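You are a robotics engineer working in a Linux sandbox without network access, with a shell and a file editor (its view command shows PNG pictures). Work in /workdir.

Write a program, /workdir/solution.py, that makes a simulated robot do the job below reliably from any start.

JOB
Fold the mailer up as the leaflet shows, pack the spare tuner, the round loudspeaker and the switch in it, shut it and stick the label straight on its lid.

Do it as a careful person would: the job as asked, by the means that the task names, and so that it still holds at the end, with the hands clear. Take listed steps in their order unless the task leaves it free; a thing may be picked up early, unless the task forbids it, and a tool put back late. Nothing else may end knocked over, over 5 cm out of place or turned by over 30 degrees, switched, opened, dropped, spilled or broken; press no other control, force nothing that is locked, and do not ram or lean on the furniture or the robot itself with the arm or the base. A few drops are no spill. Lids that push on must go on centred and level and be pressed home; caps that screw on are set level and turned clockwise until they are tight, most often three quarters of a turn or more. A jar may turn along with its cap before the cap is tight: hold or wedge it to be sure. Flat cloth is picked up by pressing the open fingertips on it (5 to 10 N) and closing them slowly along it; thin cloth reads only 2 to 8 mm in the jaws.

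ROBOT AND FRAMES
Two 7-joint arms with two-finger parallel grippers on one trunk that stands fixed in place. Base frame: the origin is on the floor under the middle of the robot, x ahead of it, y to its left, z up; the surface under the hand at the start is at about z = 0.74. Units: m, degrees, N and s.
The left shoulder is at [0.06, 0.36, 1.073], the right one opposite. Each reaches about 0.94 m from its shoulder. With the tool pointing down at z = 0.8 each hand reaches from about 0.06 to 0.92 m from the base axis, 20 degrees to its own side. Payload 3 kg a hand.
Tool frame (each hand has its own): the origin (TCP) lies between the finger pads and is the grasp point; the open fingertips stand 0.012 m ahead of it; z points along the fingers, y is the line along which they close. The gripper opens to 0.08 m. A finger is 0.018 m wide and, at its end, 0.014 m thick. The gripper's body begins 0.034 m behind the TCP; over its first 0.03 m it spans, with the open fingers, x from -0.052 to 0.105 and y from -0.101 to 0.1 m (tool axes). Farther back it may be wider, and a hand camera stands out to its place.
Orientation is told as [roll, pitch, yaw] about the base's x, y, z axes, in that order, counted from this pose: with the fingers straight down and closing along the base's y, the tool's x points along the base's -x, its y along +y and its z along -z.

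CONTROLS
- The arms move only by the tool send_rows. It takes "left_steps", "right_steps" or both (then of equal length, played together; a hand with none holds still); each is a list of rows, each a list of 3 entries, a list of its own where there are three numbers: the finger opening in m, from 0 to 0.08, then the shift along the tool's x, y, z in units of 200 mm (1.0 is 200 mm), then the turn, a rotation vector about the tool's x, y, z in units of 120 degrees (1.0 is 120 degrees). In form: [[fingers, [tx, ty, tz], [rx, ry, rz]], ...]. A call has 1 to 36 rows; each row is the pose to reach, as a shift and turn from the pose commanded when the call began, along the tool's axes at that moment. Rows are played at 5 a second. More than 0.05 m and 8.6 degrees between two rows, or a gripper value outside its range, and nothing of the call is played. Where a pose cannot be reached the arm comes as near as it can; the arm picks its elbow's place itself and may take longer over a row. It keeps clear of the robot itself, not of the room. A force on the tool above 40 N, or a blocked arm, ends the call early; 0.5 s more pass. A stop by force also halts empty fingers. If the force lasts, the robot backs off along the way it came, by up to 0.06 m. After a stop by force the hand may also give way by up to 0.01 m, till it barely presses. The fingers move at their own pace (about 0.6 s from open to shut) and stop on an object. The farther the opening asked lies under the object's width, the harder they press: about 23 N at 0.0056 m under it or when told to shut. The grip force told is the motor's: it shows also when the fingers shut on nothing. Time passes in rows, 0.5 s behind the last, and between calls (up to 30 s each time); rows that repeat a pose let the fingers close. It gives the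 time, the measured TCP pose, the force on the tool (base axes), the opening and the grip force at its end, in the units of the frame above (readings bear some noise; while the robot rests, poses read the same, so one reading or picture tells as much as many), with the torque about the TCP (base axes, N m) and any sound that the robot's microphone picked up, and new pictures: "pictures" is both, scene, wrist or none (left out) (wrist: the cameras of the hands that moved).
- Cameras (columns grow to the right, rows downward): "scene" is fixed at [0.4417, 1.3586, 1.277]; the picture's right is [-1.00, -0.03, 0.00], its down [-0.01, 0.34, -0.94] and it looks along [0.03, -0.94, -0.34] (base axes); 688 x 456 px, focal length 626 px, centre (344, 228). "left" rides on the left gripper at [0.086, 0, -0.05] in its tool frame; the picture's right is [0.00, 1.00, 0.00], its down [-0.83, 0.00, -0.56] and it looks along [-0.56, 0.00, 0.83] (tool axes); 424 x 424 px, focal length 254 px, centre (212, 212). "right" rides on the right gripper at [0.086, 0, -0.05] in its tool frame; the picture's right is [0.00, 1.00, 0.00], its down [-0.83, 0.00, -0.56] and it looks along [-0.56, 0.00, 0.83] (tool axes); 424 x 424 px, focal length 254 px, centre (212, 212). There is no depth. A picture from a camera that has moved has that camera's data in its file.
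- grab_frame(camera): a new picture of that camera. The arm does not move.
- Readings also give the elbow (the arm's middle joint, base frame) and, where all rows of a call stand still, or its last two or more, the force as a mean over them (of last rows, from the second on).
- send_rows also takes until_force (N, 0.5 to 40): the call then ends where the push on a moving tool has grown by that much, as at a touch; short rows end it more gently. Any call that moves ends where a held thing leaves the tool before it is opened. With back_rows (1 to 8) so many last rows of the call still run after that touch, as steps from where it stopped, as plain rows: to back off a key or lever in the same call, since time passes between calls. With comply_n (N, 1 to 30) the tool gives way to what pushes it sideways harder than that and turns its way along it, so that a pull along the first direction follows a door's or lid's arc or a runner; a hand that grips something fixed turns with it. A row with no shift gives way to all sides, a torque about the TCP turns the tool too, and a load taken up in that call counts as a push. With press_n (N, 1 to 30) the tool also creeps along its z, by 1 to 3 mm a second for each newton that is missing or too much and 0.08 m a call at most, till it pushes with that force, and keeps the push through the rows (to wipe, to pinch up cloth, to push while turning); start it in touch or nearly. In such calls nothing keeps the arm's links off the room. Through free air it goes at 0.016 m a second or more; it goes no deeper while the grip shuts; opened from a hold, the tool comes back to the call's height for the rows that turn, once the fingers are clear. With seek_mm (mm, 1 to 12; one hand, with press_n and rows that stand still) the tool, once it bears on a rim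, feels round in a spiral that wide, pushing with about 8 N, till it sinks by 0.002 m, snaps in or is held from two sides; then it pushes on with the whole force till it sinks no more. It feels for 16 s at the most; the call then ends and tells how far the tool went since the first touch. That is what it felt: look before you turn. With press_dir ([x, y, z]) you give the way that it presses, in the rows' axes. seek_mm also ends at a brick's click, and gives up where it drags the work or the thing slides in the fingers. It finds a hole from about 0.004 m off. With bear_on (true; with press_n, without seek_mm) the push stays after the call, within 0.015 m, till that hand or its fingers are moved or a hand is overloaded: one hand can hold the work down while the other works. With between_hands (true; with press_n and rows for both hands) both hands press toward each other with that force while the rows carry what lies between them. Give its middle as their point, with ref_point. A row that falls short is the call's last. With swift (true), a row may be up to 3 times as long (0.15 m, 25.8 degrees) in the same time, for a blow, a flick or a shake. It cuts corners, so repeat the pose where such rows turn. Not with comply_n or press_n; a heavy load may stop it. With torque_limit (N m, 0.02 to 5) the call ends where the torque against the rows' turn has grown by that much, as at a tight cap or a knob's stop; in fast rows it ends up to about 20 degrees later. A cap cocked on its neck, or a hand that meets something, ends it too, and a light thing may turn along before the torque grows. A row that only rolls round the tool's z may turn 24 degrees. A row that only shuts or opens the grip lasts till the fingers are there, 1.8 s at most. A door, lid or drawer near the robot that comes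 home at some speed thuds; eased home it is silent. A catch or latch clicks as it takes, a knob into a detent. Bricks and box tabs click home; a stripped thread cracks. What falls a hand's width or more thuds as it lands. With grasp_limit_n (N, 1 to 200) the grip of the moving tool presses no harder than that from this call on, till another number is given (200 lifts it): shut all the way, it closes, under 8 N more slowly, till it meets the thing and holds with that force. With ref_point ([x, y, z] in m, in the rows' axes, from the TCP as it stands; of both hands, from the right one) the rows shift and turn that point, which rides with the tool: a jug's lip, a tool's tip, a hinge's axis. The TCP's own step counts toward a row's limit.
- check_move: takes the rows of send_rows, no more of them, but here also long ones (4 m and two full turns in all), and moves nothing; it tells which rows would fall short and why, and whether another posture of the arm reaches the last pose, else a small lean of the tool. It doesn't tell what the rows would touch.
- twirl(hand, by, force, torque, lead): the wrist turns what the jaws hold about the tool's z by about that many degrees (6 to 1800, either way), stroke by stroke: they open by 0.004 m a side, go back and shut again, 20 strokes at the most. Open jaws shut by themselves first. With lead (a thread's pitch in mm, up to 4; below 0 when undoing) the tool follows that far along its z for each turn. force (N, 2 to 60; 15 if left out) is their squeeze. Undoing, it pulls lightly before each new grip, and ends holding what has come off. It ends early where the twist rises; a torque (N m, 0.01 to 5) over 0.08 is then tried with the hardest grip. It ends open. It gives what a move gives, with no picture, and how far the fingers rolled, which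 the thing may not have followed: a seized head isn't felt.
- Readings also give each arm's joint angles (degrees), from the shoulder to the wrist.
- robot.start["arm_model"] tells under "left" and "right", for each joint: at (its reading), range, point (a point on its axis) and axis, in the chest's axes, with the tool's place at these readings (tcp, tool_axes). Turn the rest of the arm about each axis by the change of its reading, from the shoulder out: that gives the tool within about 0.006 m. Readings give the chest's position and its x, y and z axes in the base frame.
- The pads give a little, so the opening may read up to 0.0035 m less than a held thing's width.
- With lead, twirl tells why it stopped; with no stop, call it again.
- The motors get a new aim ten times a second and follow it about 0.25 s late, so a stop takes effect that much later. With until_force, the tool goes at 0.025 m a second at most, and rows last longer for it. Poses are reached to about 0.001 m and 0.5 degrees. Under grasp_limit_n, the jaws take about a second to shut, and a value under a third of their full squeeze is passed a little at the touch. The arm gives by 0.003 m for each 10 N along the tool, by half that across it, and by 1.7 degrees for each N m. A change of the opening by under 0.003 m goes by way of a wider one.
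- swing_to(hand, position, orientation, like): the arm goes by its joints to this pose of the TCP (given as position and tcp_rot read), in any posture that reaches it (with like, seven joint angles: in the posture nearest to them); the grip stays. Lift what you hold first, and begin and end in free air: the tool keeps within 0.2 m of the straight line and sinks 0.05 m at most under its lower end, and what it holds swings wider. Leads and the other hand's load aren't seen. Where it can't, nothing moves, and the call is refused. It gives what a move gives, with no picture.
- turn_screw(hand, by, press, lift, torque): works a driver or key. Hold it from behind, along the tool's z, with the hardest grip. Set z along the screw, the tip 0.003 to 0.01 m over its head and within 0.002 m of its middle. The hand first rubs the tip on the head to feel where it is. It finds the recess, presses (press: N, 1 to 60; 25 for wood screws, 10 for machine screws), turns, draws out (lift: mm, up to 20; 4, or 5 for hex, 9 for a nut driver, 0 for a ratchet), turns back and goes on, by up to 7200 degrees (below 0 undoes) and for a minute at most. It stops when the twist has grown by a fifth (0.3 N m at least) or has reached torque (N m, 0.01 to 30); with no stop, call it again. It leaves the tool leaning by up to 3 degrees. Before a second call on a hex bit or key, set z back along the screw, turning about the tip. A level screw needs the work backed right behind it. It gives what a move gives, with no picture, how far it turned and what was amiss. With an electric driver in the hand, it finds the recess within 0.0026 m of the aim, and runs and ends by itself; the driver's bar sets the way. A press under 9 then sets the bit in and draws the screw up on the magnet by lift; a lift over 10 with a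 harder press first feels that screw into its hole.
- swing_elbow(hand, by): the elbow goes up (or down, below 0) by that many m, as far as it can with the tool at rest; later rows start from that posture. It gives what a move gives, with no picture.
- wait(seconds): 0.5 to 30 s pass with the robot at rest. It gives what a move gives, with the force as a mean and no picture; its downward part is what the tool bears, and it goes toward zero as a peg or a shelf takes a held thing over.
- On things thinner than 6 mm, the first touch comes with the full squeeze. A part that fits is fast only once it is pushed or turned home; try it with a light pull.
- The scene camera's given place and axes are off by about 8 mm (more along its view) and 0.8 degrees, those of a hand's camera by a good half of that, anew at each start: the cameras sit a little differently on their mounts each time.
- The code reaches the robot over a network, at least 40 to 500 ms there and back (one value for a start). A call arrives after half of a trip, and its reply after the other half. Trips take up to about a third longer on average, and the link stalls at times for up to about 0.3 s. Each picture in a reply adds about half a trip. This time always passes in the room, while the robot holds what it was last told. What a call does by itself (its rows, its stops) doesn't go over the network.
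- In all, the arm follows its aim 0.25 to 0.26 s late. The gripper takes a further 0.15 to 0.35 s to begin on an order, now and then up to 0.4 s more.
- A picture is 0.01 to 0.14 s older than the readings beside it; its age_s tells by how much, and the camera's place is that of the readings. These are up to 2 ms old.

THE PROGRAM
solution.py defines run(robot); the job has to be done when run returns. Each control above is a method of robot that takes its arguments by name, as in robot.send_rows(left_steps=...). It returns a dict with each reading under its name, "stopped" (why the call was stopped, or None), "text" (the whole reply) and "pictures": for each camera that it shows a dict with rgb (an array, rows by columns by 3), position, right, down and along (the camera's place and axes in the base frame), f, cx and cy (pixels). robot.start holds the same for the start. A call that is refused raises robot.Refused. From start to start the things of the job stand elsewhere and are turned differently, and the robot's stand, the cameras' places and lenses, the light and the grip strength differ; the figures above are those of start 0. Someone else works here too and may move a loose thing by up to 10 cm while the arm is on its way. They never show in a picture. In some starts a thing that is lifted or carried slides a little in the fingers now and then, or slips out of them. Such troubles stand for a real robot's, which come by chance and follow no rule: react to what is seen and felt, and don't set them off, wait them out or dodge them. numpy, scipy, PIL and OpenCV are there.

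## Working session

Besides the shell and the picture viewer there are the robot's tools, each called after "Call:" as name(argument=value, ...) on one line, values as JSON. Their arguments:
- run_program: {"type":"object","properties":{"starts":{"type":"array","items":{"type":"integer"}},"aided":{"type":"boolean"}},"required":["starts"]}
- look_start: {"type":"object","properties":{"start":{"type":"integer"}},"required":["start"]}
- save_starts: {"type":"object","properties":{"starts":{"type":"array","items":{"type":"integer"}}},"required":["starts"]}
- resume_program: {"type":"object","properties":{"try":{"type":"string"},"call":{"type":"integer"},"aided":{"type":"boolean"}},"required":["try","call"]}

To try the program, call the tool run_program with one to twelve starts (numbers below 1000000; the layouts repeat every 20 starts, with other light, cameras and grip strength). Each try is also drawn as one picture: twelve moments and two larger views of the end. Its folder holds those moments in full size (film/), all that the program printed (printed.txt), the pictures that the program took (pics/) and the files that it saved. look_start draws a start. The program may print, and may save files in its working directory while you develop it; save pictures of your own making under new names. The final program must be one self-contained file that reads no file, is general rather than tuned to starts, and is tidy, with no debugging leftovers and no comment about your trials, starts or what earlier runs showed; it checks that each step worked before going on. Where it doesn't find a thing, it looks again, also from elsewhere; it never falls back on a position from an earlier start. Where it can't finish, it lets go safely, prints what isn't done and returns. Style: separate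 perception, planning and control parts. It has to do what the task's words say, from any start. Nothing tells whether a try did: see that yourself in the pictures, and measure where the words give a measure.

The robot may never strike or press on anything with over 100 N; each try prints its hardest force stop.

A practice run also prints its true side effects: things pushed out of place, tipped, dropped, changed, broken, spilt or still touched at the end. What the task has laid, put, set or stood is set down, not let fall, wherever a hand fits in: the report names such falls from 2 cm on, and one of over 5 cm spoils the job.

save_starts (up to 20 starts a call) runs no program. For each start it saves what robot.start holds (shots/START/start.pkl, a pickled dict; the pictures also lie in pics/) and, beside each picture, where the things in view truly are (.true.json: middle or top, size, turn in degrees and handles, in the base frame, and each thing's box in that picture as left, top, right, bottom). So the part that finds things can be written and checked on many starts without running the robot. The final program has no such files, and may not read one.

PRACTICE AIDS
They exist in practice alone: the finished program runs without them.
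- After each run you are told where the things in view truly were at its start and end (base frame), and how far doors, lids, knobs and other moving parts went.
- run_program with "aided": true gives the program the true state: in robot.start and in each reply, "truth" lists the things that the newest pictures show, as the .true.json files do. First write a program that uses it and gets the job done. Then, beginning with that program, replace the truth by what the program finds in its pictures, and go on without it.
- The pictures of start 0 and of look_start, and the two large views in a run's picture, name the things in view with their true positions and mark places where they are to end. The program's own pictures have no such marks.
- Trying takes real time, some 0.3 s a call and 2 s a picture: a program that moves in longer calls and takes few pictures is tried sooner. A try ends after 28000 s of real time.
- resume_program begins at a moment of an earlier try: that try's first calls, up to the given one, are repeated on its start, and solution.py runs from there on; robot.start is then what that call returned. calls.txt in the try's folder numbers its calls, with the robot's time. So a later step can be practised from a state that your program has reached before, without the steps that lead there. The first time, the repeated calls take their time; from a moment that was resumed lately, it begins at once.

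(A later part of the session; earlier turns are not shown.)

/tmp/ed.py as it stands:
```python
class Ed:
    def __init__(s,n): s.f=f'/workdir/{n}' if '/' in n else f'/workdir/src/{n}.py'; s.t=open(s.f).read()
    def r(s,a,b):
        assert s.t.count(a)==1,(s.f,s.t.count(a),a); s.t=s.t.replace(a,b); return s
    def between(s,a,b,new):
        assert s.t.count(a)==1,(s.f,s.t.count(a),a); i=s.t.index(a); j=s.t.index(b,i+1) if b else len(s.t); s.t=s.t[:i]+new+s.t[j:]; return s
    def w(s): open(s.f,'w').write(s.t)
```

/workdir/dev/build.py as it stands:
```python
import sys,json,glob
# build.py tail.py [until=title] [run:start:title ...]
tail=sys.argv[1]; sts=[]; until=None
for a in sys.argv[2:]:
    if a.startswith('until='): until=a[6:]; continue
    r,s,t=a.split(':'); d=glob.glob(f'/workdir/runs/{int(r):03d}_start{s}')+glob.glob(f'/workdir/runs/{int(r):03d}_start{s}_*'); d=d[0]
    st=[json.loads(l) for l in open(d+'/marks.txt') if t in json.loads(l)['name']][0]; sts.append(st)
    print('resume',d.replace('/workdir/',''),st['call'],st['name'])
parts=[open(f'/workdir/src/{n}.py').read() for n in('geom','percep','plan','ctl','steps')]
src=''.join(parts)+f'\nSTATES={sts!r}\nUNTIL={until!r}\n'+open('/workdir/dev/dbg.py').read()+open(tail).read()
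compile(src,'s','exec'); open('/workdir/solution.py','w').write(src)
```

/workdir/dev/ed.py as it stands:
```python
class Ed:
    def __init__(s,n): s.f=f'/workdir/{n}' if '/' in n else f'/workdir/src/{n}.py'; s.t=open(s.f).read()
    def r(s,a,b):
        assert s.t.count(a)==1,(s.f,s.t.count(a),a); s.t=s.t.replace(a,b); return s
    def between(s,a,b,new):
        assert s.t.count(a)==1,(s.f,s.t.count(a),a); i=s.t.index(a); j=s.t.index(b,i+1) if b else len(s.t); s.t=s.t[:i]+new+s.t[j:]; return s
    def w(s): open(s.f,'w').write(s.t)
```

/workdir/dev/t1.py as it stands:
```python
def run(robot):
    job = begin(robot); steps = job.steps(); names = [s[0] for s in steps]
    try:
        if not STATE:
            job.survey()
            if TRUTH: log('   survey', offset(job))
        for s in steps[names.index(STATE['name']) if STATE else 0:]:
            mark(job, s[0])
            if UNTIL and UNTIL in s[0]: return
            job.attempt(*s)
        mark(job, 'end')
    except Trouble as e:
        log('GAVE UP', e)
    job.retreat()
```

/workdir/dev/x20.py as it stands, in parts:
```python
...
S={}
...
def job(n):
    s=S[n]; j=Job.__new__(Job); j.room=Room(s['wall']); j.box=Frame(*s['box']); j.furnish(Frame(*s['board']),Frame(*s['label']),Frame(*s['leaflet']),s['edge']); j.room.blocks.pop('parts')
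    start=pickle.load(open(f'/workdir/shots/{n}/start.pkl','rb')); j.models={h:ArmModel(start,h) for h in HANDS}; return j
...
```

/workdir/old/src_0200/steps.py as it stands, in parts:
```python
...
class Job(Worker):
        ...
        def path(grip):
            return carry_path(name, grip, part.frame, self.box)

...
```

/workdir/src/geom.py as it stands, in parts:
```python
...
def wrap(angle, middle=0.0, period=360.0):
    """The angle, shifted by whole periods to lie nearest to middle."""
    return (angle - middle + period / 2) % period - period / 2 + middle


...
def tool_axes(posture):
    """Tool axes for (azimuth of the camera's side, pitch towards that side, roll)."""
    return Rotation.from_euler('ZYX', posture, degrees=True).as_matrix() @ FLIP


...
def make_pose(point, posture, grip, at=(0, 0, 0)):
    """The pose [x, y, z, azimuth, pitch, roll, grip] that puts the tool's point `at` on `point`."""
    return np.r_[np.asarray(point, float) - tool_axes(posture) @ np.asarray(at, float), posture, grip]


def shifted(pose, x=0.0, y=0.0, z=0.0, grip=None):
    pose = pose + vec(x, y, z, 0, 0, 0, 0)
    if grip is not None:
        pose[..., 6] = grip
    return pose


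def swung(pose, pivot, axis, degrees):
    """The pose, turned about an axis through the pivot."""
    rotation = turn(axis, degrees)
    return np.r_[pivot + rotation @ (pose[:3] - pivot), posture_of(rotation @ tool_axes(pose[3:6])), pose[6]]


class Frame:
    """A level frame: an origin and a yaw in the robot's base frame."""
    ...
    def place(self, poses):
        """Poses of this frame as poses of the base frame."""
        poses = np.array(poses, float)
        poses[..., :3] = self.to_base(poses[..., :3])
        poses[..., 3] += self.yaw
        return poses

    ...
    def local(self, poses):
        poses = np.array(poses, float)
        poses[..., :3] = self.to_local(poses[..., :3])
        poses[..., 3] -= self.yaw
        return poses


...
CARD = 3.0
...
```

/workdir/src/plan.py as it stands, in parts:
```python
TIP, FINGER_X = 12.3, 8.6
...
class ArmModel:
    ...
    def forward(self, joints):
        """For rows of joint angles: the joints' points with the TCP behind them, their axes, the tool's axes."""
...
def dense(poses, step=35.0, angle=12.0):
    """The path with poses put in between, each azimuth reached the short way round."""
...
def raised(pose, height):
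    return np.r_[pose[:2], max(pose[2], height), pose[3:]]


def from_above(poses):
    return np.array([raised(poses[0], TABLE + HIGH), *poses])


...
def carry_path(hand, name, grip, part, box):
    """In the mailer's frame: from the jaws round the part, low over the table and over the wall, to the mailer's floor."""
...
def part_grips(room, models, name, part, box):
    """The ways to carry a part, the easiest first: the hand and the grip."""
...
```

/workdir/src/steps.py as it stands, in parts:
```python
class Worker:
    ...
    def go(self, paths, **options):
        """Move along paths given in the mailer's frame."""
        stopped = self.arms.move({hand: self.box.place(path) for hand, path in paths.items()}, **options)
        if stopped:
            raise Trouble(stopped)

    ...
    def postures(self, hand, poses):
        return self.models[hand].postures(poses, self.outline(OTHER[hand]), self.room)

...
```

```bash
cd /workdir && python - <<'E'
exec(open('/workdir/dev/ed.py').read())
e=Ed('plan')
e.r('''    """In the mailer's frame: from the jaws round the part, low over the table and over the wall, to the mailer's floor."""''',
'''    """In the mailer's frame: from a look at the part down round it, low over the table and the wall, to the mailer's floor."""''')
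e.r('''    pick = swung(pick, point, np.cross((0, 0, 1), away) / distance, np.clip((305 - distance) / 5, 0, 8))
    pick[3] = wrap(pick[3], azimuth)
    pick = box.local(pick)
''','''    cramp = np.clip(305 - distance, 0, 90)
    pick = swung(pick, point, np.cross((0, 0, 1), away) / distance, cramp / 5.5)
    pick[3] = wrap(pick[3], azimuth)
    look, pick = box.local([shifted(pick, *away[:2] * 0.7 * cramp / distance, 90, 80), pick])
''')
e.r('''    return np.array([pick, raised(pick, low), *np.linspace(corner, beside, 3), np.r_[side * 200, -40, 94, place[3:]],
                     raised(place, 94), place])''','''    return np.array([look, shifted(pick, z=40), pick, raised(pick, low), *np.linspace(corner, beside, 3),
                     np.r_[side * 200, -40, 94, place[3:]], raised(place, 94), place])''')
e.w()
e=Ed('steps')
e.r("self.go({hand: self.box.local(shifted(paths[chosen][1][0], z=90, grip=80))})","self.go({hand: self.box.local(paths[chosen][1][0])})")
e.r('''        self.go({hand: shifted(path[0], z=40)})
        self.go({hand: path[0]}, speed=25, rest=1, until_force=6)
''','''        self.go({hand: path[1]})
        self.go({hand: path[2]}, speed=25, rest=1, until_force=6)
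''')
e.r("return hand, shifted(path, grip=0)","return hand, shifted(path[2:], grip=0)")
e.w()
E
cat > dev/x23.py <<'E'
exec(open('/workdir/dev/x20.py').read().split("def one")[0])
s=[x for x in map(json.loads,open('/workdir/runs/088_start32/marks.txt')) if 'third' in x['name']][0]; S[12]=s
j=job(12); print(j.box.origin,j.box.yaw)
def log(*a): print(*a)
for name,x,y,yaw in (('switch',299,437,-175),('loudspeaker',308,358,-175),('tuner',319,278,5),('switch',270,400,-175),('switch',280,400,-100),('loudspeaker',270,360,0),('tuner',270,360,30)):
    part=types.SimpleNamespace(frame=Frame((x,y,746),yaw),angles={})
    print(name,x,y); g=part_grips(j.room,j.models,name,part,j.box)
    M=j.models['left']; k=[q for h,q in g if h=='left'][0]
    st,tr=M.postures(from_above(j.box.place(carry_path('left',name,k,part,j.box))),None,j.room)[0]; print('   ',round(st,1),M.worst,tr[:,3].max())
E
python dev/x23.py; grep -n "def covered_spots" -A 16 src/percep.py; grep -n "def confirm_part" -A 22 src/percep.py
```

```text
[488.  -4. 740.] -86.17593219346719
switch 299 437
   part grips [(20.6, 'left', 0), (25.7, 'left', 1), (108.7, 'right', 1)]
    20.6 [10.  0.  0.  0.  0.  0.  0. 10.  0.  0.] 176.3567929707771
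loudspeaker 308 358
   part grips [(7.1, 'right', 3), (8.0, 'right', 1), (14.2, 'right', 0)]
    21.2 [5. 3. 0. 0. 0. 0. 6. 6. 0. 1.] 173.47016737459384
tuner 319 278
   part grips [(4.3, 'right', 1), (4.5, 'right', 0), (13.9, 'left', 1)]
    13.8 [7. 1. 0. 0. 0. 0. 0. 5. 0. 0.] 174.75607487124228
switch 270 400
   part grips [(60.1, 'right', 0), (66.7, 'right', 1), (85.7, 'left', 1)]
    85.6 [21.  0.  0.  0.  0.  0.  0. 64.  0.  0.] 180.2202296178085
switch 280 400
   part grips [(26.2, 'left', 0), (33.4, 'right', 1), (46.8, 'right', 0)]
    26.2 [11.  1.  0.  0.  0.  0.  1. 14.  0.  0.] 176.9056446158924
loudspeaker 270 360
   part grips [(8.2, 'right', 2), (17.7, 'right', 0), (99.2, 'right', 3)]
    279.1 [ 36.   3.   0.   0.   0.   0.   6. 228.   0.   6.] 182.9678389854052
tuner 270 360
   part grips [(11.2, 'right', 1), (14.9, 'right', 0), (142.2, 'left', 1)]
    142.1 [ 27.   0.   0.   0.   0.   0.   0. 114.   0.   0.] 181.47838150641493
275:def covered_spots(view, box):
276-    """The square millimetres inside the mailer that have not the card's colour, as points of its frame."""
277-    grid = np.stack(np.meshgrid(span(-80, 80, 1), span(-49, 49, 1), 12), -1)[:, :, 0]
278-    colours = sample(view.channel(UNLIKE_CARD, 1), view.project(box.to_base(grid)))
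279-    return grid[colours > np.nanmedian(colours) + 0.35]
280-
281-
282-def table_edge(views, axis, places, along):
283-    """Of these places on an axis, the one where the table's red-brown begins."""
284-    points = np.stack(np.meshgrid(places, along, TABLE, indexing='ij'), -1)[:, :, 0][..., [axis, 1 - axis, 2]]
285-    step = 10 * np.eye(3)[axis]
286-    gains = []
287-    for view in views:
288-        image = view.channel(RED, 1.2)
289-        gains.append(sample(image, view.project(points + step)) - sample(image, view.project(points - step)))
290-    gains = np.nan_to_num(np.clip(np.concatenate(gains, 1), -0.3, 0.3)).sum(1)
291-    return places[gains.argmax()]
238:def confirm_part(views, name, guess):
239-    """The part about there, in the shape that fits best: as it was thought to lie or, failing that, leaning on something."""
240-    def score(part):
241-        return agreement(views, part, tolerance=max(1.5, 520 / np.linalg.norm(views[0].position - part.frame.origin)))
242-
243-    for slack, least in (({}, 0.7), ({'lift': 8, 'roll': 10, 'pitch': 10}, 0.55)):
244-        options = [narrow(views, Thing(shape, guess.frame, guess.angles), 6, 10, 2) for shape in PART_SHAPES[name]]
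245-        part = max((fit(views, option, slack, radii=(5, 3, 2, 2)) for option in options), key=score)
246-        log('     fit', name, len(slack), '%.2f' % score(part))
247-        if score(part) > least:
248-            return part
249-    return None
250-
251-
252-def spot_part(views, name, middle, reach, level):
253-    """Something of a part's shape within reach of a point; `level` tells how high the ground is at given places."""
254-    part = Thing(PART_SHAPES[name][-1], Frame((*middle[:2], TABLE), 0))
255-    xs, ys = (span(value - reach, value + reach, 4) for value in middle[:2])
256-    yaws = [0] if name == 'loudspeaker' else range(0, 180, 10)
257-    return confirm_part(views, name, search(views, part, xs, ys, yaws, 4, level))
258-
259-
260-def find_part(views, name, middle, reach, level):
```

```bash
cd /workdir && cat > dev/x24.py <<'E'
exec(open('/workdir/dev/x23.py').read().split("for name,x,y")[0])
part=types.SimpleNamespace(frame=Frame((299,437,746),-175),angles={}); M=j.models['left']
poses=from_above(j.box.place(carry_path('left','switch',0,part,j.box)))
for st,tr in M.postures(poses,None,j.room)[:3]:
    print(round(st,1))
    P=M.forward(tr)[0]
    for p,q,w in list(zip(dense(poses),tr,P))[:18:1 if st<21 else 4]: print('  ',p[:6],q,w[4],'%.0f'%np.linalg.norm(w[4]-w[0]))
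E
python dev/x24.py
```

```text
[488.  -4. 740.] -86.17593219346719
20.6
   [ 337.  449. 1025.    5.   10.   -2.] [ -17.  -39.   -1.  160.   -1.   69. -192.] [ 287.  435. 1244.] 294
   [337. 449. 991.   5.  10.  -2.] [ -17.  -35.   -1.  163.   -1.   62. -192.] [ 287.  435. 1210.] 276
   [337. 449. 957.   5.  10.  -2.] [ -17.  -31.   -1.  166.   -1.   55. -192.] [ 287.  434. 1176.] 260
   [337. 449. 922.   5.  10.  -2.] [ -17.  -26.   -2.  168.   -1.   48. -192.] [ 287.  434. 1141.] 249
   [337. 449. 888.   5.  10.  -2.] [ -16.  -19.   -2.  169.   -1.   40. -192.] [ 287.  434. 1107.] 242
   [337. 449. 854.   5.  10.  -2.] [ -16.  -11.   -2.  169.   -1.   32. -192.] [ 288.  434. 1073.] 239
   [319. 443. 829.   5.  10.  -2.] [ -16.   -8.   -2.  172.   -1.   25. -192.] [ 270.  428. 1048.] 222
   [301. 438. 804.   5.  10.  -2.] [ -16.   -3.   -2.  175.   -0.   18. -193.] [ 252.  422. 1023.] 208
   [301. 438. 784.   5.  10.  -2.] [ -16.    4.   -2.  174.    1.   12. -193.] [ 252.  421. 1003.] 213
   [301. 438. 764.   5.  10.  -2.] [ -16.   10.   -1.  173.    2.    7. -194.] [253. 420. 983.] 221
   [301. 438. 783.   5.  10.  -2.] [ -15.    4.   -2.  174.    1.   12. -193.] [ 252.  421. 1002.] 214
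   [301. 438. 802.   5.  10.  -2.] [ -15.   -2.   -3.  175.   -0.   17. -193.] [ 252.  422. 1021.] 208
   [301. 438. 802.  16.   9.  -1.] [ -15.   -2.   -3.  175.    3.   16. -185.] [ 249.  420. 1020.] 205
   [301. 438. 802.  26.   8.  -0.] [ -15.   -2.   -2.  176.    6.   15. -177.] [ 247.  418. 1020.] 203
   [301. 438. 802.  37.   8.   1.] [ -15.   -2.   -2.  176.    8.   14. -168.] [ 246.  416. 1019.] 201
   [301. 438. 802.  48.   7.   2.] [ -15.   -2.   -1.  176.   10.   13. -159.] [ 245.  414. 1019.] 200
   [301. 438. 802.  59.   7.   3.] [ -16.   -2.   -0.  176.   11.   13. -149.] [ 244.  413. 1018.] 199
   [312. 422. 802.  69.   6.   4.] [ -14.   -2.    2.  175.   15.   13. -137.] [ 253.  399. 1018.] 205
42.2
   [ 337.  449. 1025.    5.   10.   -2.] [ -44.  -42.   26.  159.   16.   71. -208.] [ 298.  413. 1243.] 297
   [337. 449. 888.   5.  10.  -2.] [ -47.  -22.   34.  168.   19.   42. -206.] [ 296.  415. 1107.] 245
   [301. 438. 784.   5.  10.  -2.] [ -58.    5.   34.  173.  -16.   13. -182.] [ 248.  438. 1003.] 215
   [301. 438. 802.  16.   9.  -1.] [ -68.   -3.   54.  175.   15.   16. -193.] [ 254.  409. 1020.] 207
   [301. 438. 802.  59.   7.   3.] [ -69.   -3.   58.  176.   25.   14. -158.] [ 251.  401. 1018.] 203
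64.0
   [ 337.  449. 1025.    5.   10.   -2.] [   9.  -42.  -26.  159.  -16.   71. -178.] [ 284.  456. 1243.] 297
   [337. 449. 888.   5.  10.  -2.] [  11.  -22.  -34.  168.  -19.   42. -179.] [ 284.  454. 1107.] 245
   [301. 438. 784.   5.  10.  -2.] [  22.    5.  -34.  173.   16.   13. -204.] [ 258.  407. 1003.] 215
   [301. 438. 802.  16.   9.  -1.] [  32.   -3.  -53.  175.   -8.   16. -178.] [ 246.  431. 1020.] 206
   [301. 438. 802.  59.   7.   3.] [  28.   -3.  -49.  177.   -2.   13. -140.] [ 239.  426. 1018.] 198
```

```bash
cd /workdir && python - <<'E'
exec(open('/workdir/dev/ed.py').read())
e=Ed('plan')
e.between("    cramp = np.clip(305","    if posture[2]:",'''    cramp = np.clip(305 - distance, 0, 80)  # Close to the shoulder, the wrist is kept out by a lean and by slanting ways.
    pick = swung(pick, point, np.cross((0, 0, 1), away) / distance, cramp / 4)
    pick[3] = wrap(pick[3], azimuth)
    out = away[:2] * cramp / distance
    look, over, pick, lifted = box.local([shifted(pick, *0.7 * out, 90, 80), shifted(pick, *0.1 * out, 40),
                                          pick, shifted(pick, *0.5 * out)])
''')
e.r("corner = np.r_[side * max(abs(pick[0]), 255), pick[1], low,","corner = np.r_[side * max(abs(lifted[0]), 255), lifted[1], low,")
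e.r("[look, shifted(pick, z=40), pick, raised(pick, low),","[look, over, pick, raised(lifted, low),")
e.w()
E
grep -n "^def carry_path" -A 32 src/plan.py; python dev/x23.py
```

```text
380:def carry_path(hand, name, grip, part, box):
381-    """In the mailer's frame: from a look at the part down round it, low over the table and the wall, to the mailer's floor."""
382-    width, over, posture, grips = PARTS[name].values()
383-    facing, along, (x, y) = grips[grip]
384-    point = part.frame.to_base((along, 0, over + max(part.angles.get('lift', 0), 0)))
385-    azimuth = wrap(part.frame.yaw + facing, wrist_middle(hand, point))
386-    pick = make_pose(point, (azimuth, posture[1], 0), min(80, width + 34), (0, 0, TIP))
387-    away = np.r_[point[:2] - SHOULDER[hand], 0]
388-    distance = np.linalg.norm(away)
389-    cramp = np.clip(305 - distance, 0, 80)  # Close to the shoulder, the wrist is kept out by a lean and by slanting ways.
390-    pick = swung(pick, point, np.cross((0, 0, 1), away) / distance, cramp / 4)
391-    pick[3] = wrap(pick[3], azimuth)
392-    out = away[:2] * cramp / distance
393-    look, over, pick, lifted = box.local([shifted(pick, *0.7 * out, 90, 80), shifted(pick, *0.1 * out, 40),
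394-                                          pick, shifted(pick, *0.5 * out)])
395-    if posture[2]:
396-        inward = np.sign(x) * width / 2
397-        place = make_pose((x - inward, y - along * cos(facing), CARD + 0.5), posture, pick[6], (0, inward, TIP + over))
398-    else:
399-        place = raised(make_pose((x, y, CARD + over), posture, pick[6], (0, 0, TIP)), 28.5)
400-    place[3] = wrap(place[3] + box.yaw, wrist_middle(hand, box.origin)) - box.yaw
401-    side = np.sign(pick[0])
402-    low = max(62, pick[2] + 25) if side < 0 else 110
403-    beside = np.r_[side * 255, -40, low, place[3:]]
404-    corner = np.r_[side * max(abs(lifted[0]), 255), lifted[1], low, 0.7 * pick[3:] + 0.3 * place[3:]]
405-    return np.array([look, over, pick, raised(lifted, low), *np.linspace(corner, beside, 3),
406-                     np.r_[side * 200, -40, 94, place[3:]], raised(place, 94), place])
407-
408-
409-def part_grips(room, models, name, part, box):
410-    """The ways to carry a part, the easiest first: the hand and the grip."""
411-    options = []
412-    for hand in HANDS:
[488.  -4. 740.] -86.17593219346719
switch 299 437Traceback (most recent call last):
  File "/workdir/dev/x23.py", line 7, in <module>
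    print(name,x,y); g=part_grips(j.room,j.models,name,part,j.box)
                       ~~~~~~~~~~^^^^^^^^^^^^^^^^^^^^^^^^^^^^^^^^^
  File "<string>", line 934, in part_grips
  File "<string>", line 917, in carry_path
  File "<string>", line 63, in make_pose
ValueError: setting an array element with a sequence. The requested array has an inhomogeneous shape after 1 dimensions. The detected shape was (3,) + inhomogeneous part.
```

```bash
cd /workdir && sed -i 's/look, over, pick, lifted = /look, near, pick, lifted = /; s/\[look, over, pick, raised/[look, near, pick, raised/' src/plan.py && python dev/x23.py
```

```text
[488.  -4. 740.] -86.17593219346719
switch 299 437
   part grips [(5.2, 'left', 1), (5.5, 'left', 0), (108.7, 'right', 1)]
    5.1 [4. 0. 0. 0. 0. 0. 0. 1. 0. 0.] 171.38428688201566
loudspeaker 308 358
   part grips [(7.1, 'right', 3), (8.0, 'right', 1), (8.5, 'left', 0)]
    8.5 [1. 0. 0. 0. 0. 0. 0. 7. 0. 0.] 163.4334905599557
tuner 319 278
   part grips [(4.3, 'right', 1), (4.5, 'right', 0), (5.2, 'left', 1)]
    5.1 [4. 0. 0. 0. 0. 0. 0. 1. 0. 0.] 171.48997782105968
switch 270 400
   part grips [(9.9, 'left', 1), (12.4, 'left', 0), (60.1, 'right', 0)]
    9.8 [6. 0. 0. 0. 0. 0. 0. 3. 0. 0.] 173.944027516912
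switch 280 400
   part grips [(5.0, 'left', 0), (6.8, 'left', 1), (33.4, 'right', 1)]
    5.0 [3. 0. 0. 0. 0. 0. 0. 1. 0. 0.] 171.25343868814076
loudspeaker 270 360
   part grips [(8.2, 'right', 2), (17.7, 'right', 0), (27.9, 'left', 3)]
    27.6 [8. 3. 0. 0. 0. 0. 5. 6. 0. 5.] 175.33466363022148
tuner 270 360
   part grips [(11.2, 'right', 1), (14.9, 'right', 0), (18.2, 'left', 1)]
    18.1 [9. 0. 0. 0. 0. 0. 0. 9. 0. 0.] 176.01453085796783
```

```bash
cd /workdir && python - <<'E'
exec(open('/workdir/dev/ed.py').read())
e=Ed('plan')
e.r('''    pick[3] = wrap(pick[3], azimuth)
    out =''','''    pick[2:4] = pick[2] + max(0, droop(pick[3:6], pick[6]) + 1.5 - over), wrap(pick[3], azimuth)
    out =''')
e.r('''def press_pose(x, y, posture, grip, z=CARD):
    """The fingertips stand over this place, their lowest corner at this height."""
    droop = np.abs(tool_axes(posture)[2, :2]) @ (FINGER_X - 1, grip / 2 + 13)
    return make_pose((x, y, z + droop), posture, grip, (0, 0, TIP))
''','''def droop(posture, grip):
    """How far the fingertips' lowest corner is under their middle."""
    return np.abs(tool_axes(posture)[2, :2]) @ (FINGER_X - 1, grip / 2 + 13)


def press_pose(x, y, posture, grip, z=CARD):
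    """The fingertips stand over this place, their lowest corner at this height."""
    return make_pose((x, y, z + droop(posture, grip)), posture, grip, (0, 0, TIP))
''')
e.w()
E
python dev/x23.py | head -4; python dev/build.py dev/t1.py; cat src/geom.py src/percep.py
```

```text
[488.  -4. 740.] -86.17593219346719
switch 299 437
   part grips [(5.2, 'left', 1), (5.5, 'left', 0), (108.7, 'right', 1)]
    5.1 [4. 0. 0. 0. 0. 0. 0. 1. 0. 0.] 171.38428688201566
import re
from contextlib import suppress
from functools import partial

import cv2
import numpy as np
from scipy import ndimage, optimize
from scipy.spatial.transform import Rotation

TABLE = 740.0
HANDS = ('left', 'right')
SIDE = {'left': -1, 'right': 1}
OTHER = {'left': 'right', 'right': 'left'}
SHOULDER = {'left': (60.0, 360.0), 'right': (60.0, -360.0)}
FLIP = np.diag([1.0, -1.0, -1.0])


def vec(*values):
    return np.array(values, float)


def sin(degrees):
    return np.sin(np.radians(degrees))


def cos(degrees):
    return np.cos(np.radians(degrees))


def bearing(v):
    return np.degrees(np.arctan2(v[1], v[0]))


def wrap(angle, middle=0.0, period=360.0):
    """The angle, shifted by whole periods to lie nearest to middle."""
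    return (angle - middle + period / 2) % period - period / 2 + middle


def span(first, last, step):
    """Evenly spaced values from first to last, at most step apart."""
    return np.linspace(first, last, max(1, int(np.ceil(abs(last - first) / step))) + 1)


def turn(axis, degrees):
    return cv2.Rodrigues(np.asarray(axis, float) * np.radians(degrees))[0]


def yaw_matrix(degrees):
    return turn((0, 0, 1), degrees)


def tool_axes(posture):
    """Tool axes for (azimuth of the camera's side, pitch towards that side, roll)."""
    return Rotation.from_euler('ZYX', posture, degrees=True).as_matrix() @ FLIP


def posture_of(axes):
    return Rotation.from_matrix(axes @ FLIP).as_euler('ZYX', degrees=True)


def make_pose(point, posture, grip, at=(0, 0, 0)):
    """The pose [x, y, z, azimuth, pitch, roll, grip] that puts the tool's point `at` on `point`."""
    return np.r_[np.asarray(point, float) - tool_axes(posture) @ np.asarray(at, float), posture, grip]


def shifted(pose, x=0.0, y=0.0, z=0.0, grip=None):
    pose = pose + vec(x, y, z, 0, 0, 0, 0)
    if grip is not None:
        pose[..., 6] = grip
    return pose


def swung(pose, pivot, axis, degrees):
    """The pose, turned about an axis through the pivot."""
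    rotation = turn(axis, degrees)
    return np.r_[pivot + rotation @ (pose[:3] - pivot), posture_of(rotation @ tool_axes(pose[3:6])), pose[6]]


class Frame:
    """A level frame: an origin and a yaw in the robot's base frame."""

    def __init__(self, origin, yaw):
        self.origin, self.yaw = np.array(origin, float), float(yaw)
        self.axes = yaw_matrix(yaw)

    def to_base(self, points):
        return np.asarray(points, float) @ self.axes.T + self.origin

    def to_local(self, points):
        return (np.asarray(points, float) - self.origin) @ self.axes

    def place(self, poses):
        """Poses of this frame as poses of the base frame."""
        poses = np.array(poses, float)
        poses[..., :3] = self.to_base(poses[..., :3])
        poses[..., 3] += self.yaw
        return poses

    def moved(self, x=0.0, y=0.0, z=0.0, yaw=0.0):
        """This frame, shifted along its own axes and turned."""
        return Frame(self.to_base((x, y, z)), self.yaw + yaw)

    def local(self, poses):
        poses = np.array(poses, float)
        poses[..., :3] = self.to_local(poses[..., :3])
        poses[..., 3] -= self.yaw
        return poses


# The blank lies in its own frame: origin under the middle of the base, y towards the lid.
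CARD = 3.0
BASE_X, BASE_Y, WALL, EAR_X, TOP, INNER = 93.2, 53.5, 55.0, 90.0, 6.9, 52.0
LID_Y, TUCK_Y, TUCK, WING_X = 108.5, 212.0, 48.0, 82.0
SIDE_WALL, LID_TOP = 9.5, 55.5
LABEL_X, LABEL_Y = 40.0, 33.0


def mirrored(half):
    return half + [(-x, y) for x, y in reversed(half) if x]


def panel_table():
    """Per panel: its parent, a point of its crease, the way it extends, and its flat outline."""
    ear = [(90, 55.3), (134.5, 55.3), (138.5, 59), (138.5, 90), (114, 104.1), (90, 105.6)]
    panels = {
        'base': (None, (0, 53.5), (0, -1), mirrored([(93.2, -53.5), (93.2, 53.5)])),
        'front wall': ('base', (0, -53.5), (0, -1),
                       mirrored([(0, -97), (8, -100), (11, -108), (90, -108), (90, -53.5)])),
        'back wall': ('base', (0, 53.5), (0, 1), mirrored([(90, 53.5), (90, 108.5)])),
        'lid': ('back wall', (0, 108.5), (0, 1), mirrored([(82, 108.5), (82, 212)])),
        'tuck flap': ('lid', (0, 212), (0, 1),
                      mirrored([(76.7, 212), (76.7, 238), (74.3, 249), (66.5, 257), (55.5, 259.8)])),
    }
    for name, s in SIDE.items():
        side = {
            'front ear': ('front wall', 90, [(x, -y) for x, y in ear]),
            'back ear': ('back wall', 90, ear),
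            'outer wall': ('base', 93.2, [(93.2, -54.3), (148.2, -54.3), (148.2, 54.3), (93.2, 54.3)]),
            'wall top': (name + ' outer wall', 148.2, [(148.2, -50), (155.1, -50), (155.1, 50), (148.2, 50)]),
            'inner wall': (name + ' wall top', 155.1,
                           [(155.1, -50), (207.4, -47.5), (207.4, 47.5), (155.1, 50)]),
            'lid wing': ('lid', 82, [(82, 112), (90, 113), (97, 116), (104, 122), (112, 131),
                                     (127.1, 154), (127.1, 188.6), (82, 205)]),
        }
        for part, (parent, crease, outline) in side.items():
            panels[f'{name} {part}'] = (parent, (s * crease, 0), (s, 0), [(s * x, y) for x, y in outline])
    return panels


PANELS = panel_table()


class Shape:
    """Slabs that are hinged to each other, and the blend of log colours in which they stand out."""

    def __init__(self, panels, thickness, blend, spacing, levels=()):
        self.panels, self.thickness, self.blend = panels, thickness, np.float32(blend)
        self.corners, self.rims = {}, {}
        for name, (_, _, _, outline) in panels.items():
            corners, rim = np.array(outline, float), []
            low, high = dict(levels).get(name, (0, thickness))
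            for first, last in zip(corners, np.roll(corners, -1, 0)):
                length = np.linalg.norm(last - first)
                count = max(1, round(length / spacing))
                for point in first + np.outer(np.arange(0.5, count) / count, last - first):
                    rim.append([(*point, low), (*point, high), (*point + (last - first) / length, high)])
            self.rims[name] = np.array(rim)
            self.corners[name] = np.array([[(*point, z) for point in corners] for z in (low, high)])
        self.owner = np.repeat(list(panels), [len(rim) for rim in self.rims.values()])

    def bent(self, points, angles):
        """Each panel's points, where these crease angles put them; a roll, a pitch and a lift apply to the whole."""
        motions = {None: (turn((angles.get('roll', 0), angles.get('pitch', 0), 0), 1), vec(0, 0, angles.get('lift', 0)))}
        for name, (parent, crease, outward, _) in self.panels.items():
            rotation, shift = motions[parent]
            own = turn((outward[1], -outward[0], 0), angles.get(name, 0.0))
            pivot = vec(*crease, self.thickness / 2)
            motions[name] = rotation @ own, shift + rotation @ (pivot - own @ pivot)
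        return {name: flat @ motions[name][0].T + motions[name][1] for name, flat in points.items()}


def slab(outline, thickness, blend, spacing):
    return Shape({'slab': (None, (0, 0), (0, 1), outline)}, thickness, blend, spacing)


def solid(blend, *pieces):
    """A rigid shape of upright prisms: each an outline, its lower level and its upper one."""
    return Shape({k: (None, (0, 0), (0, 1), outline) for k, (outline, _, _) in enumerate(pieces)}, 0, blend, 3,
                 {k: levels for k, (_, *levels) in enumerate(pieces)})


def oblong(width, first, last):
    return mirrored([(width / 2, first), (width / 2, last)])


def disc(radius):
    return [(radius * cos(angle), radius * sin(angle)) for angle in range(0, 360, 12)]


class Thing:
    """A shape at a place, with the angles of its creases."""

    def __init__(self, shape, frame, angles=()):
        self.shape, self.frame, self.angles = shape, frame, dict(angles)

    def rims(self):
        """Along every panel's rim: a point of its lower face, one of its upper face, and the next one there."""
        return self.frame.to_base(np.concatenate(list(self.shape.bent(self.shape.rims, self.angles).values())))

    def faces(self):
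        return [self.frame.to_base(faces) for faces in self.shape.bent(self.shape.corners, self.angles).values()]


BRIGHT_TAN, TAN, RED, ORANGE = (-3, 7, -3), (-5, 10.3, -5), (5, -5, 0), (6, -3, -1.5)
LIGHT, WHITE, GREY, DULL, DIM = (0.3, 0.4, 0.3), (0, 0, 1), (-1.5, 0, 1.5), (-4, 3.3, 0.4), (-4.5, 3.3, 0.4)
UNLIKE_CARD, YELLOW = (-4, 3.3, 0.7), (-1.5, 2.5, -1)
BLANK = Shape(PANELS, CARD, BRIGHT_TAN, 6)
MAILER = Shape(PANELS, CARD, TAN, 6)
BOARD = slab(oblong(150, -120, 120), 6, BRIGHT_TAN, 8)
LABEL = slab(oblong(80, -33, 33), 0.3, WHITE, 3)
FEEDER = slab(oblong(120, -8.4, 109.6), 75, GREY, 6)
LEAFLET, LEAFLET_SLOPE = slab(oblong(420, 0, 328), 2, WHITE, 10), 54.0
TUNER = oblong(59.5, -19.5, 19.5)
# The tuner's sides may mirror the table, so that only its top shows.
PART_SHAPES = {
    'loudspeaker': [solid(DIM, (disc(24), 0, 2), (disc(15.5), 2, 22)), solid(YELLOW, (disc(24.5), 0, 2))],
    'tuner': [solid(DULL, (TUNER, 0, 15)), solid(DULL, (TUNER, 14, 15))],
    'switch': [solid(DULL, (oblong(34.5, -10.7, 10.7), 0, 19))],
}


class View:
    """A hand camera's picture. `mount` is how the camera sits off its told place, and how its blur shifts edges."""

    def __init__(self, picture, mount):
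        self.mount = mount
        self.position = 1000 * np.array(picture['position'])
        self.axes = np.array([picture['right'], picture['down'], picture['along']])
        self.lens = np.array([[picture['f'], 0, picture['cx'] - 0.5], [0, picture['f'], picture['cy'] - 0.5], [0, 0, 1]])
        self.rgb = np.float32(picture['rgb'])
        rows, columns = np.indices(self.rgb.shape[:2])
        self.blind = (rows > 280) & (np.abs(columns - picture['cx']) > 90)
        self.blind[[0, -1]] = self.blind[:, [0, -1]] = True

    def camera(self, mount=None):
        """The projection matrix and the camera's true place."""
        mount = self.mount if mount is None else mount
        return self.lens @ turn(mount[3:6], 1) @ self.axes, self.position + mount[:3] @ self.axes

    def project(self, points, mount=None):
        matrix, position = self.camera(mount)
        scaled = (points - position) @ matrix.T
        return scaled[..., :2] / np.maximum(scaled[..., 2:], 20)

    def ground(self, pixels, height):
        """The points at this height that these pixels show."""
        matrix, position = self.camera()
        rays = np.insert(np.asarray(pixels, float), 2, 1, -1) @ np.linalg.inv(matrix).T
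        return position + rays * ((height - position[2]) / rays[..., 2])[..., None]

    def channel(self, blend, blur):
        """A blend of the log colours; not a number where the fingers are."""
        return np.where(self.blind, np.nan, np.log(cv2.GaussianBlur(self.rgb, (0, 0), blur) + 6) @ np.float32(blend))


def sample(image, pixels):
    pixels = np.float32(pixels)
    return cv2.remap(image, pixels[..., 0], pixels[..., 1], cv2.INTER_LINEAR, borderMode=cv2.BORDER_REPLICATE)


def silhouette(view, thing):
    """The rim points on the thing's outline in this view: their indices, their pixels and the outward normals."""
    pixels = view.project(thing.rims())
    corner = np.clip(pixels.min((0, 1)), -400, 400) - 8
    mask = np.zeros(np.int32(np.clip(pixels.max((0, 1)) - corner + 9, 9, 1200))[::-1], np.uint8)
    for faces in thing.faces():
        lower, upper = np.int32(8 * (view.project(faces) - corner))
        for polygon in (lower, upper, *np.stack([lower, upper, np.roll(upper, 1, 0), np.roll(lower, 1, 0)], 1)):
            cv2.fillPoly(mask, [polygon], 255, shift=3)
    along = pixels[:, 2] - pixels[:, 1]
    normals = along[:, ::-1] * (1, -1) / (np.linalg.norm(along, axis=1, keepdims=True) + 1e-9)
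    index, normals = np.tile(np.arange(len(pixels)), 2), np.r_[normals, -normals]
    face = np.int32(((pixels[index, 1] - pixels[index, 0]) * normals).sum(1) > 0)
    probes = pixels[index, face, None] - corner + normals[:, None] * vec(-2, 2.5, 5)[:, None]
    inside, *outside = sample(mask, probes).T > 127
    keep = inside & ~np.any(outside, 0)
    return (index[keep], face[keep]), pixels[index, face][keep], normals[keep]


def search(views, thing, xs, ys, yaws, reach, level=None):
    """The place on this grid at which the thing's outline shows the most contrast, probed `reach` mm to either side."""
    origins = np.stack(np.meshgrid(xs, ys, thing.frame.origin[2]), -1).reshape(-1, 3)
    if level:
        origins[:, 2] = level(origins)
        origins = origins[np.isfinite(origins[:, 2])]
    scores = np.zeros((len(yaws), len(origins)))
    for view in views:
        index, pixels, normals = silhouette(view, thing)
        points = thing.rims()[index]
        outward = view.ground(pixels + normals, points[:, 2]) - points
        outward *= reach / np.linalg.norm(outward, axis=1, keepdims=True)
        probes = thing.frame.to_local([points - outward, points + outward])[:, ::len(points) // 100 + 1]
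        image, (matrix, position) = view.channel(thing.shape.blend, 0.7 + reach / 10), view.camera()
        shifts = np.float32(matrix @ (origins - position).T)
        for k, yaw in enumerate(yaws):
            u, v, w = np.float32(matrix @ yaw_matrix(yaw) @ probes.reshape(-1, 3).T)[..., None] + shifts[:, None]
            w = np.maximum(w, 20)
            inside, outside = np.split(cv2.remap(image, u / w, v / w, cv2.INTER_NEAREST, borderMode=cv2.BORDER_REPLICATE), 2)
            scores[k] += np.nan_to_num(np.clip(inside - outside, -0.4, 0.4)).mean(0)
    k, best = np.unravel_index(scores.argmax(), scores.shape)
    return Thing(thing.shape, Frame(origins[best], yaws[k]), thing.angles)


def narrow(views, thing, shift, swing, step):
    """Search round the thing's place, so far and by so many degrees to either side."""
    (x, y, _), yaw = thing.frame.origin, thing.frame.yaw
    radius = np.linalg.norm((thing.rims() - thing.frame.origin)[..., :2], axis=2).mean()
    return search(views, thing, span(x - shift, x + shift, step), span(y - shift, y + shift, step),
                  span(yaw - swing, yaw + swing, np.degrees(step / radius)), step)


def edges(view, thing, radius):
    """For the outline's points in sight: their indices, the normals, how far out the edge is, and its contrast."""
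    index, pixels, normals = silhouette(view, thing)
    offsets = np.arange(-radius - 3, radius + 3.1, 0.5)
    lines = pixels[:, None] + offsets[:, None] * normals[:, None]
    beside = [lines + side * normals[:, None, ::-1] * (1, -1) for side in (-1.2, 0, 1.2)]
    image = view.channel(thing.shape.blend, 0.7)
    profile = np.mean([sample(image, line) for line in beside], 0)
    colours = np.mean([sample(view.rgb, line) for line in beside], 0)
    contrast = np.nan_to_num(profile[:, 2:-10] - profile[:, 10:-2])
    rough = (contrast * np.exp(-0.5 * (offsets[6:-6] / (radius + 1)) ** 2)).argmax(1)
    rows, window = np.arange(len(rough))[:, None], rough[:, None] + np.arange(1, 11)
    steep = np.linalg.norm(colours[rows, window + 1] - colours[rows, window], axis=2)
    weight = np.maximum(steep - 0.4 * steep.max(1, keepdims=True), 1e-6) ** 2
    found = (weight * (offsets[window] + 0.25)).sum(1) / weight.sum(1)
    seen = np.isfinite(profile).all(1)
    return ((index[0][seen], index[1][seen]), pixels[seen], normals[seen], found[seen],
            contrast[rows[:, 0], rough][seen])


MOUNT_SPREAD = vec(5, 5, 5, 0.6, 0.6, 0.6, 0.5)


def fit(views, thing, slack=(), calibrate=False, radii=(6, 4, 3, 2, 2)):
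    """Move the thing, and bend the creases named in `slack`, till its outline meets the edges in all the views."""
    slack, shape, guess = dict(slack), thing.shape, thing
    mounts = list({id(view.mount): view.mount for view in views}.values()) if calibrate else []
    spread = np.r_[30, 30, 10, list(slack.values()), np.tile(MOUNT_SPREAD, len(mounts))]
    values = np.concatenate([np.zeros(3 + len(slack)), *mounts])

    def unpack(values):
        angles = {name: guess.angles.get(name, 0.0) + change for name, change in zip(slack, values[3:])}
        trial = dict(zip(map(id, mounts), values[3 + len(slack):].reshape(-1, len(MOUNT_SPREAD))))
        return Thing(shape, guess.frame.moved(values[0], values[1], 0, values[2]), {**guess.angles, **angles}), trial

    def misfits(values, found):
        thing, trial = unpack(values)
        rims, parts = thing.rims(), []
        for view, (index, pixels, normals, offsets, contrast) in zip(views, found):
            mount = trial.get(id(view.mount), view.mount)
            error = ((view.project(rims[index], mount) - pixels) * normals).sum(1) + mount[6] - offsets
            parts.append(error[contrast > 0.15])
        return np.concatenate([*parts, values / spread])

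    for radius in radii:
        found = [edges(view, thing, radius) for view in views]
        values = optimize.least_squares(misfits, values, args=(found,), loss='cauchy', f_scale=radius / 4,
                                        x_scale=spread, diff_step=None, max_nfev=5).x
        thing, trial = unpack(values)
        for mount in mounts:
            mount[:] = trial[id(mount)]
    return thing


def agreement(views, thing, panels=None, tolerance=1.5):
    """Of the outline's points in sight (on these panels), the share that has an edge close by."""
    close = []
    for view in views:
        index, _, _, offsets, contrast = edges(view, thing, 2)
        chosen = np.isin(thing.shape.owner[index[0]], panels or list(thing.shape.panels))
        close.extend(((np.abs(offsets - view.mount[6]) < tolerance) & (contrast > 0.15))[chosen])
    return sum(close) / (len(close) + 5)


def find_blank(views):
    blank = Thing(BLANK, Frame((450, 0, TABLE), -90))
    blank = search(views, blank, span(250, 700, 10), span(-350, 350, 10), np.arange(0, 360, 5), 10)
    return narrow(views, blank, 12, 5, 4)


def find_board(views):
    board = Thing(BOARD, Frame((500, 350, TABLE), 0))
    board = search(views, board, span(250, 850, 8), span(100, 650, 8), np.arange(0, 180, 5), 8)
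    return fit(views, narrow(views, board, 9, 5, 3))


def find_label(views):
    """The label on its feeder; it juts out towards the robot."""
    label = Thing(LABEL, Frame((450, -350, TABLE + FEEDER.thickness), -90))
    label = search(views, label, span(230, 700, 5), span(-620, -50, 5), span(-160, -20, 7), 5)
    return fit(views, narrow(views, label, 6, 7, 2), radii=(4, 3, 2, 2))


def find_leaflet(views):
    leaflet = Thing(LEAFLET, Frame((680, 0, TABLE), -90), {'slab': LEAFLET_SLOPE})
    leaflet = search(views, leaflet, span(520, 900, 8), span(-320, 320, 10), span(-126, -54, 2), 10)
    return fit(views, narrow(views, leaflet, 12, 2, 4))


def confirm(views, thing, least=0.7):
    """The thing, fitted to these views, if they show it about there."""
    thing = fit(views, thing, radii=(5, 3, 2, 2))
    return thing if agreement(views, thing, tolerance=3) > least else None


def best_bend(views, thing, name):
    """The thing with this crease at the angle that gives its outline the most contrast."""
    images, options = [view.channel(thing.shape.blend, 1.0) for view in views], []
    for angle in range(0, 101, 4):
        bent, score = Thing(thing.shape, thing.frame, {**thing.angles, name: angle}), 0.0
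        for view, image in zip(views, images):
            _, pixels, normals = silhouette(view, bent)
            inside, outside = sample(image, [pixels - 3 * normals, pixels + 3 * normals])
            score += np.nansum(np.clip(inside - outside, -0.3, 0.3) - 0.1)
        options.append((score - abs(angle - thing.angles.get(name, 0)) / 100, bent))
    return max(options, key=lambda option: option[0])[1]


def ear_angle(views, mailer, name):
    """An ear that is folded in lies inside the outline, but shows its corrugated rim there; otherwise it counts as flat."""
    _, _, (way, _), outline = PANELS[name]
    rim = [(way * reach, np.sign(outline[0][1]) * 104, CARD / 2) for reach in span(98, 118, 2)]
    images = [cv2.morphologyEx(np.nan_to_num(view.channel(LIGHT, 0.6)), cv2.MORPH_GRADIENT, np.ones((5, 5))) for view in views]
    options = [(0.25, 0)]
    for angle in range(80, 111, 3):
        points = mailer.frame.to_base(MAILER.bent({name: rim}, {**mailer.angles, name: angle})[name])
        options.append((min(sample(image, view.project(points)[None]).mean() for view, image in zip(views, images)), 95))
    return max(options)[1]


def find_mailer(views, mailer, doubtful):
    """The partly folded mailer: near its last place or, failing that, farther off and with other angles."""
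    ears = [name for name in doubtful if name.endswith('ear')]
    doubtful = [name for name in doubtful if name not in ears]
    slack = {name: 5.0 for name in PANELS
             if name in doubtful or mailer.angles.get(name) and not name.endswith(('ear', 'top', 'inner wall'))}
    if 'back wall' in slack:
        slack.update({'lid': 3.0, 'tuck flap': 3.0})
    guesses = [({}, (16, 6, 4)), ({}, (130, 40, 8))]
    guesses += [({name: angle}, (130, 40, 8)) for name in doubtful for angle in (0, 25, 50, 80)]
    if 'back wall' in doubtful:
        guesses.insert(1, ({'base': 19, 'back wall': 19}, (24, 8, 4)))
    options = []
    for angles, extent in (*guesses, ({}, (260, 90, 9))):
        placed = narrow(views, Thing(MAILER, mailer.frame, {**mailer.angles, **angles}), *extent)
        for guess in (placed, *(best_bend(views, placed, name) for name in doubtful)):
            found = fit(views, guess, slack, radii=(9, 6, 4, 3, 2, 2))
            options.append((agreement(views, found), found))
        if max(score for score, _ in options) > 0.7:
            break
    found = max(options, key=lambda option: option[0])[1]
    found.angles.update({name: ear_angle(views, found, name) for name in ears})
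    return found


def confirm_part(views, name, guess):
    """The part about there, in the shape that fits best: as it was thought to lie or, failing that, leaning on something."""
    def score(part):
        return agreement(views, part, tolerance=max(1.5, 520 / np.linalg.norm(views[0].position - part.frame.origin)))

    for slack, least in (({}, 0.7), ({'lift': 8, 'roll': 10, 'pitch': 10}, 0.55)):
        options = [narrow(views, Thing(shape, guess.frame, guess.angles), 6, 10, 2) for shape in PART_SHAPES[name]]
        part = max((fit(views, option, slack, radii=(5, 3, 2, 2)) for option in options), key=score)
        log('     fit', name, len(slack), '%.2f' % score(part))
        if score(part) > least:
            return part
    return None


def spot_part(views, name, middle, reach, level):
    """Something of a part's shape within reach of a point; `level` tells how high the ground is at given places."""
    part = Thing(PART_SHAPES[name][-1], Frame((*middle[:2], TABLE), 0))
    xs, ys = (span(value - reach, value + reach, 4) for value in middle[:2])
    yaws = [0] if name == 'loudspeaker' else range(0, 180, 10)
    return confirm_part(views, name, search(views, part, xs, ys, yaws, 4, level))


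def find_part(views, name, middle, reach, level):
    part = spot_part(views, name, middle, reach, level)
    return along_lever(views, part) if part and name == 'switch' else part


def along_lever(views, switch):
    """The switch with its x axis along its orange lever, if it shows one."""
    ends = switch.frame.to_base([[(way * x, y, 11) for x in range(18, 31) for y in range(-6, 7)] for way in (1, -1)])
    colours = np.nan_to_num([sample(view.channel(ORANGE, 0.7), view.project(ends)) for view in views])
    ahead, behind = np.percentile(colours, 85, axis=2).mean(0)
    log('   lever %.2f %.2f' % (ahead, behind))
    switch.frame = switch.frame.moved(yaw=180 * (behind > ahead))
    return switch if abs(ahead - behind) > 0.6 else None


def covered_spots(view, box):
    """The square millimetres inside the mailer that have not the card's colour, as points of its frame."""
    grid = np.stack(np.meshgrid(span(-80, 80, 1), span(-49, 49, 1), 12), -1)[:, :, 0]
    colours = sample(view.channel(UNLIKE_CARD, 1), view.project(box.to_base(grid)))
    return grid[colours > np.nanmedian(colours) + 0.35]


def table_edge(views, axis, places, along):
    """Of these places on an axis, the one where the table's red-brown begins."""
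    points = np.stack(np.meshgrid(places, along, TABLE, indexing='ij'), -1)[:, :, 0][..., [axis, 1 - axis, 2]]
    step = 10 * np.eye(3)[axis]
    gains = []
    for view in views:
        image = view.channel(RED, 1.2)
        gains.append(sample(image, view.project(points + step)) - sample(image, view.project(points - step)))
    gains = np.nan_to_num(np.clip(np.concatenate(gains, 1), -0.3, 0.3)).sum(1)
    return places[gains.argmax()]
```

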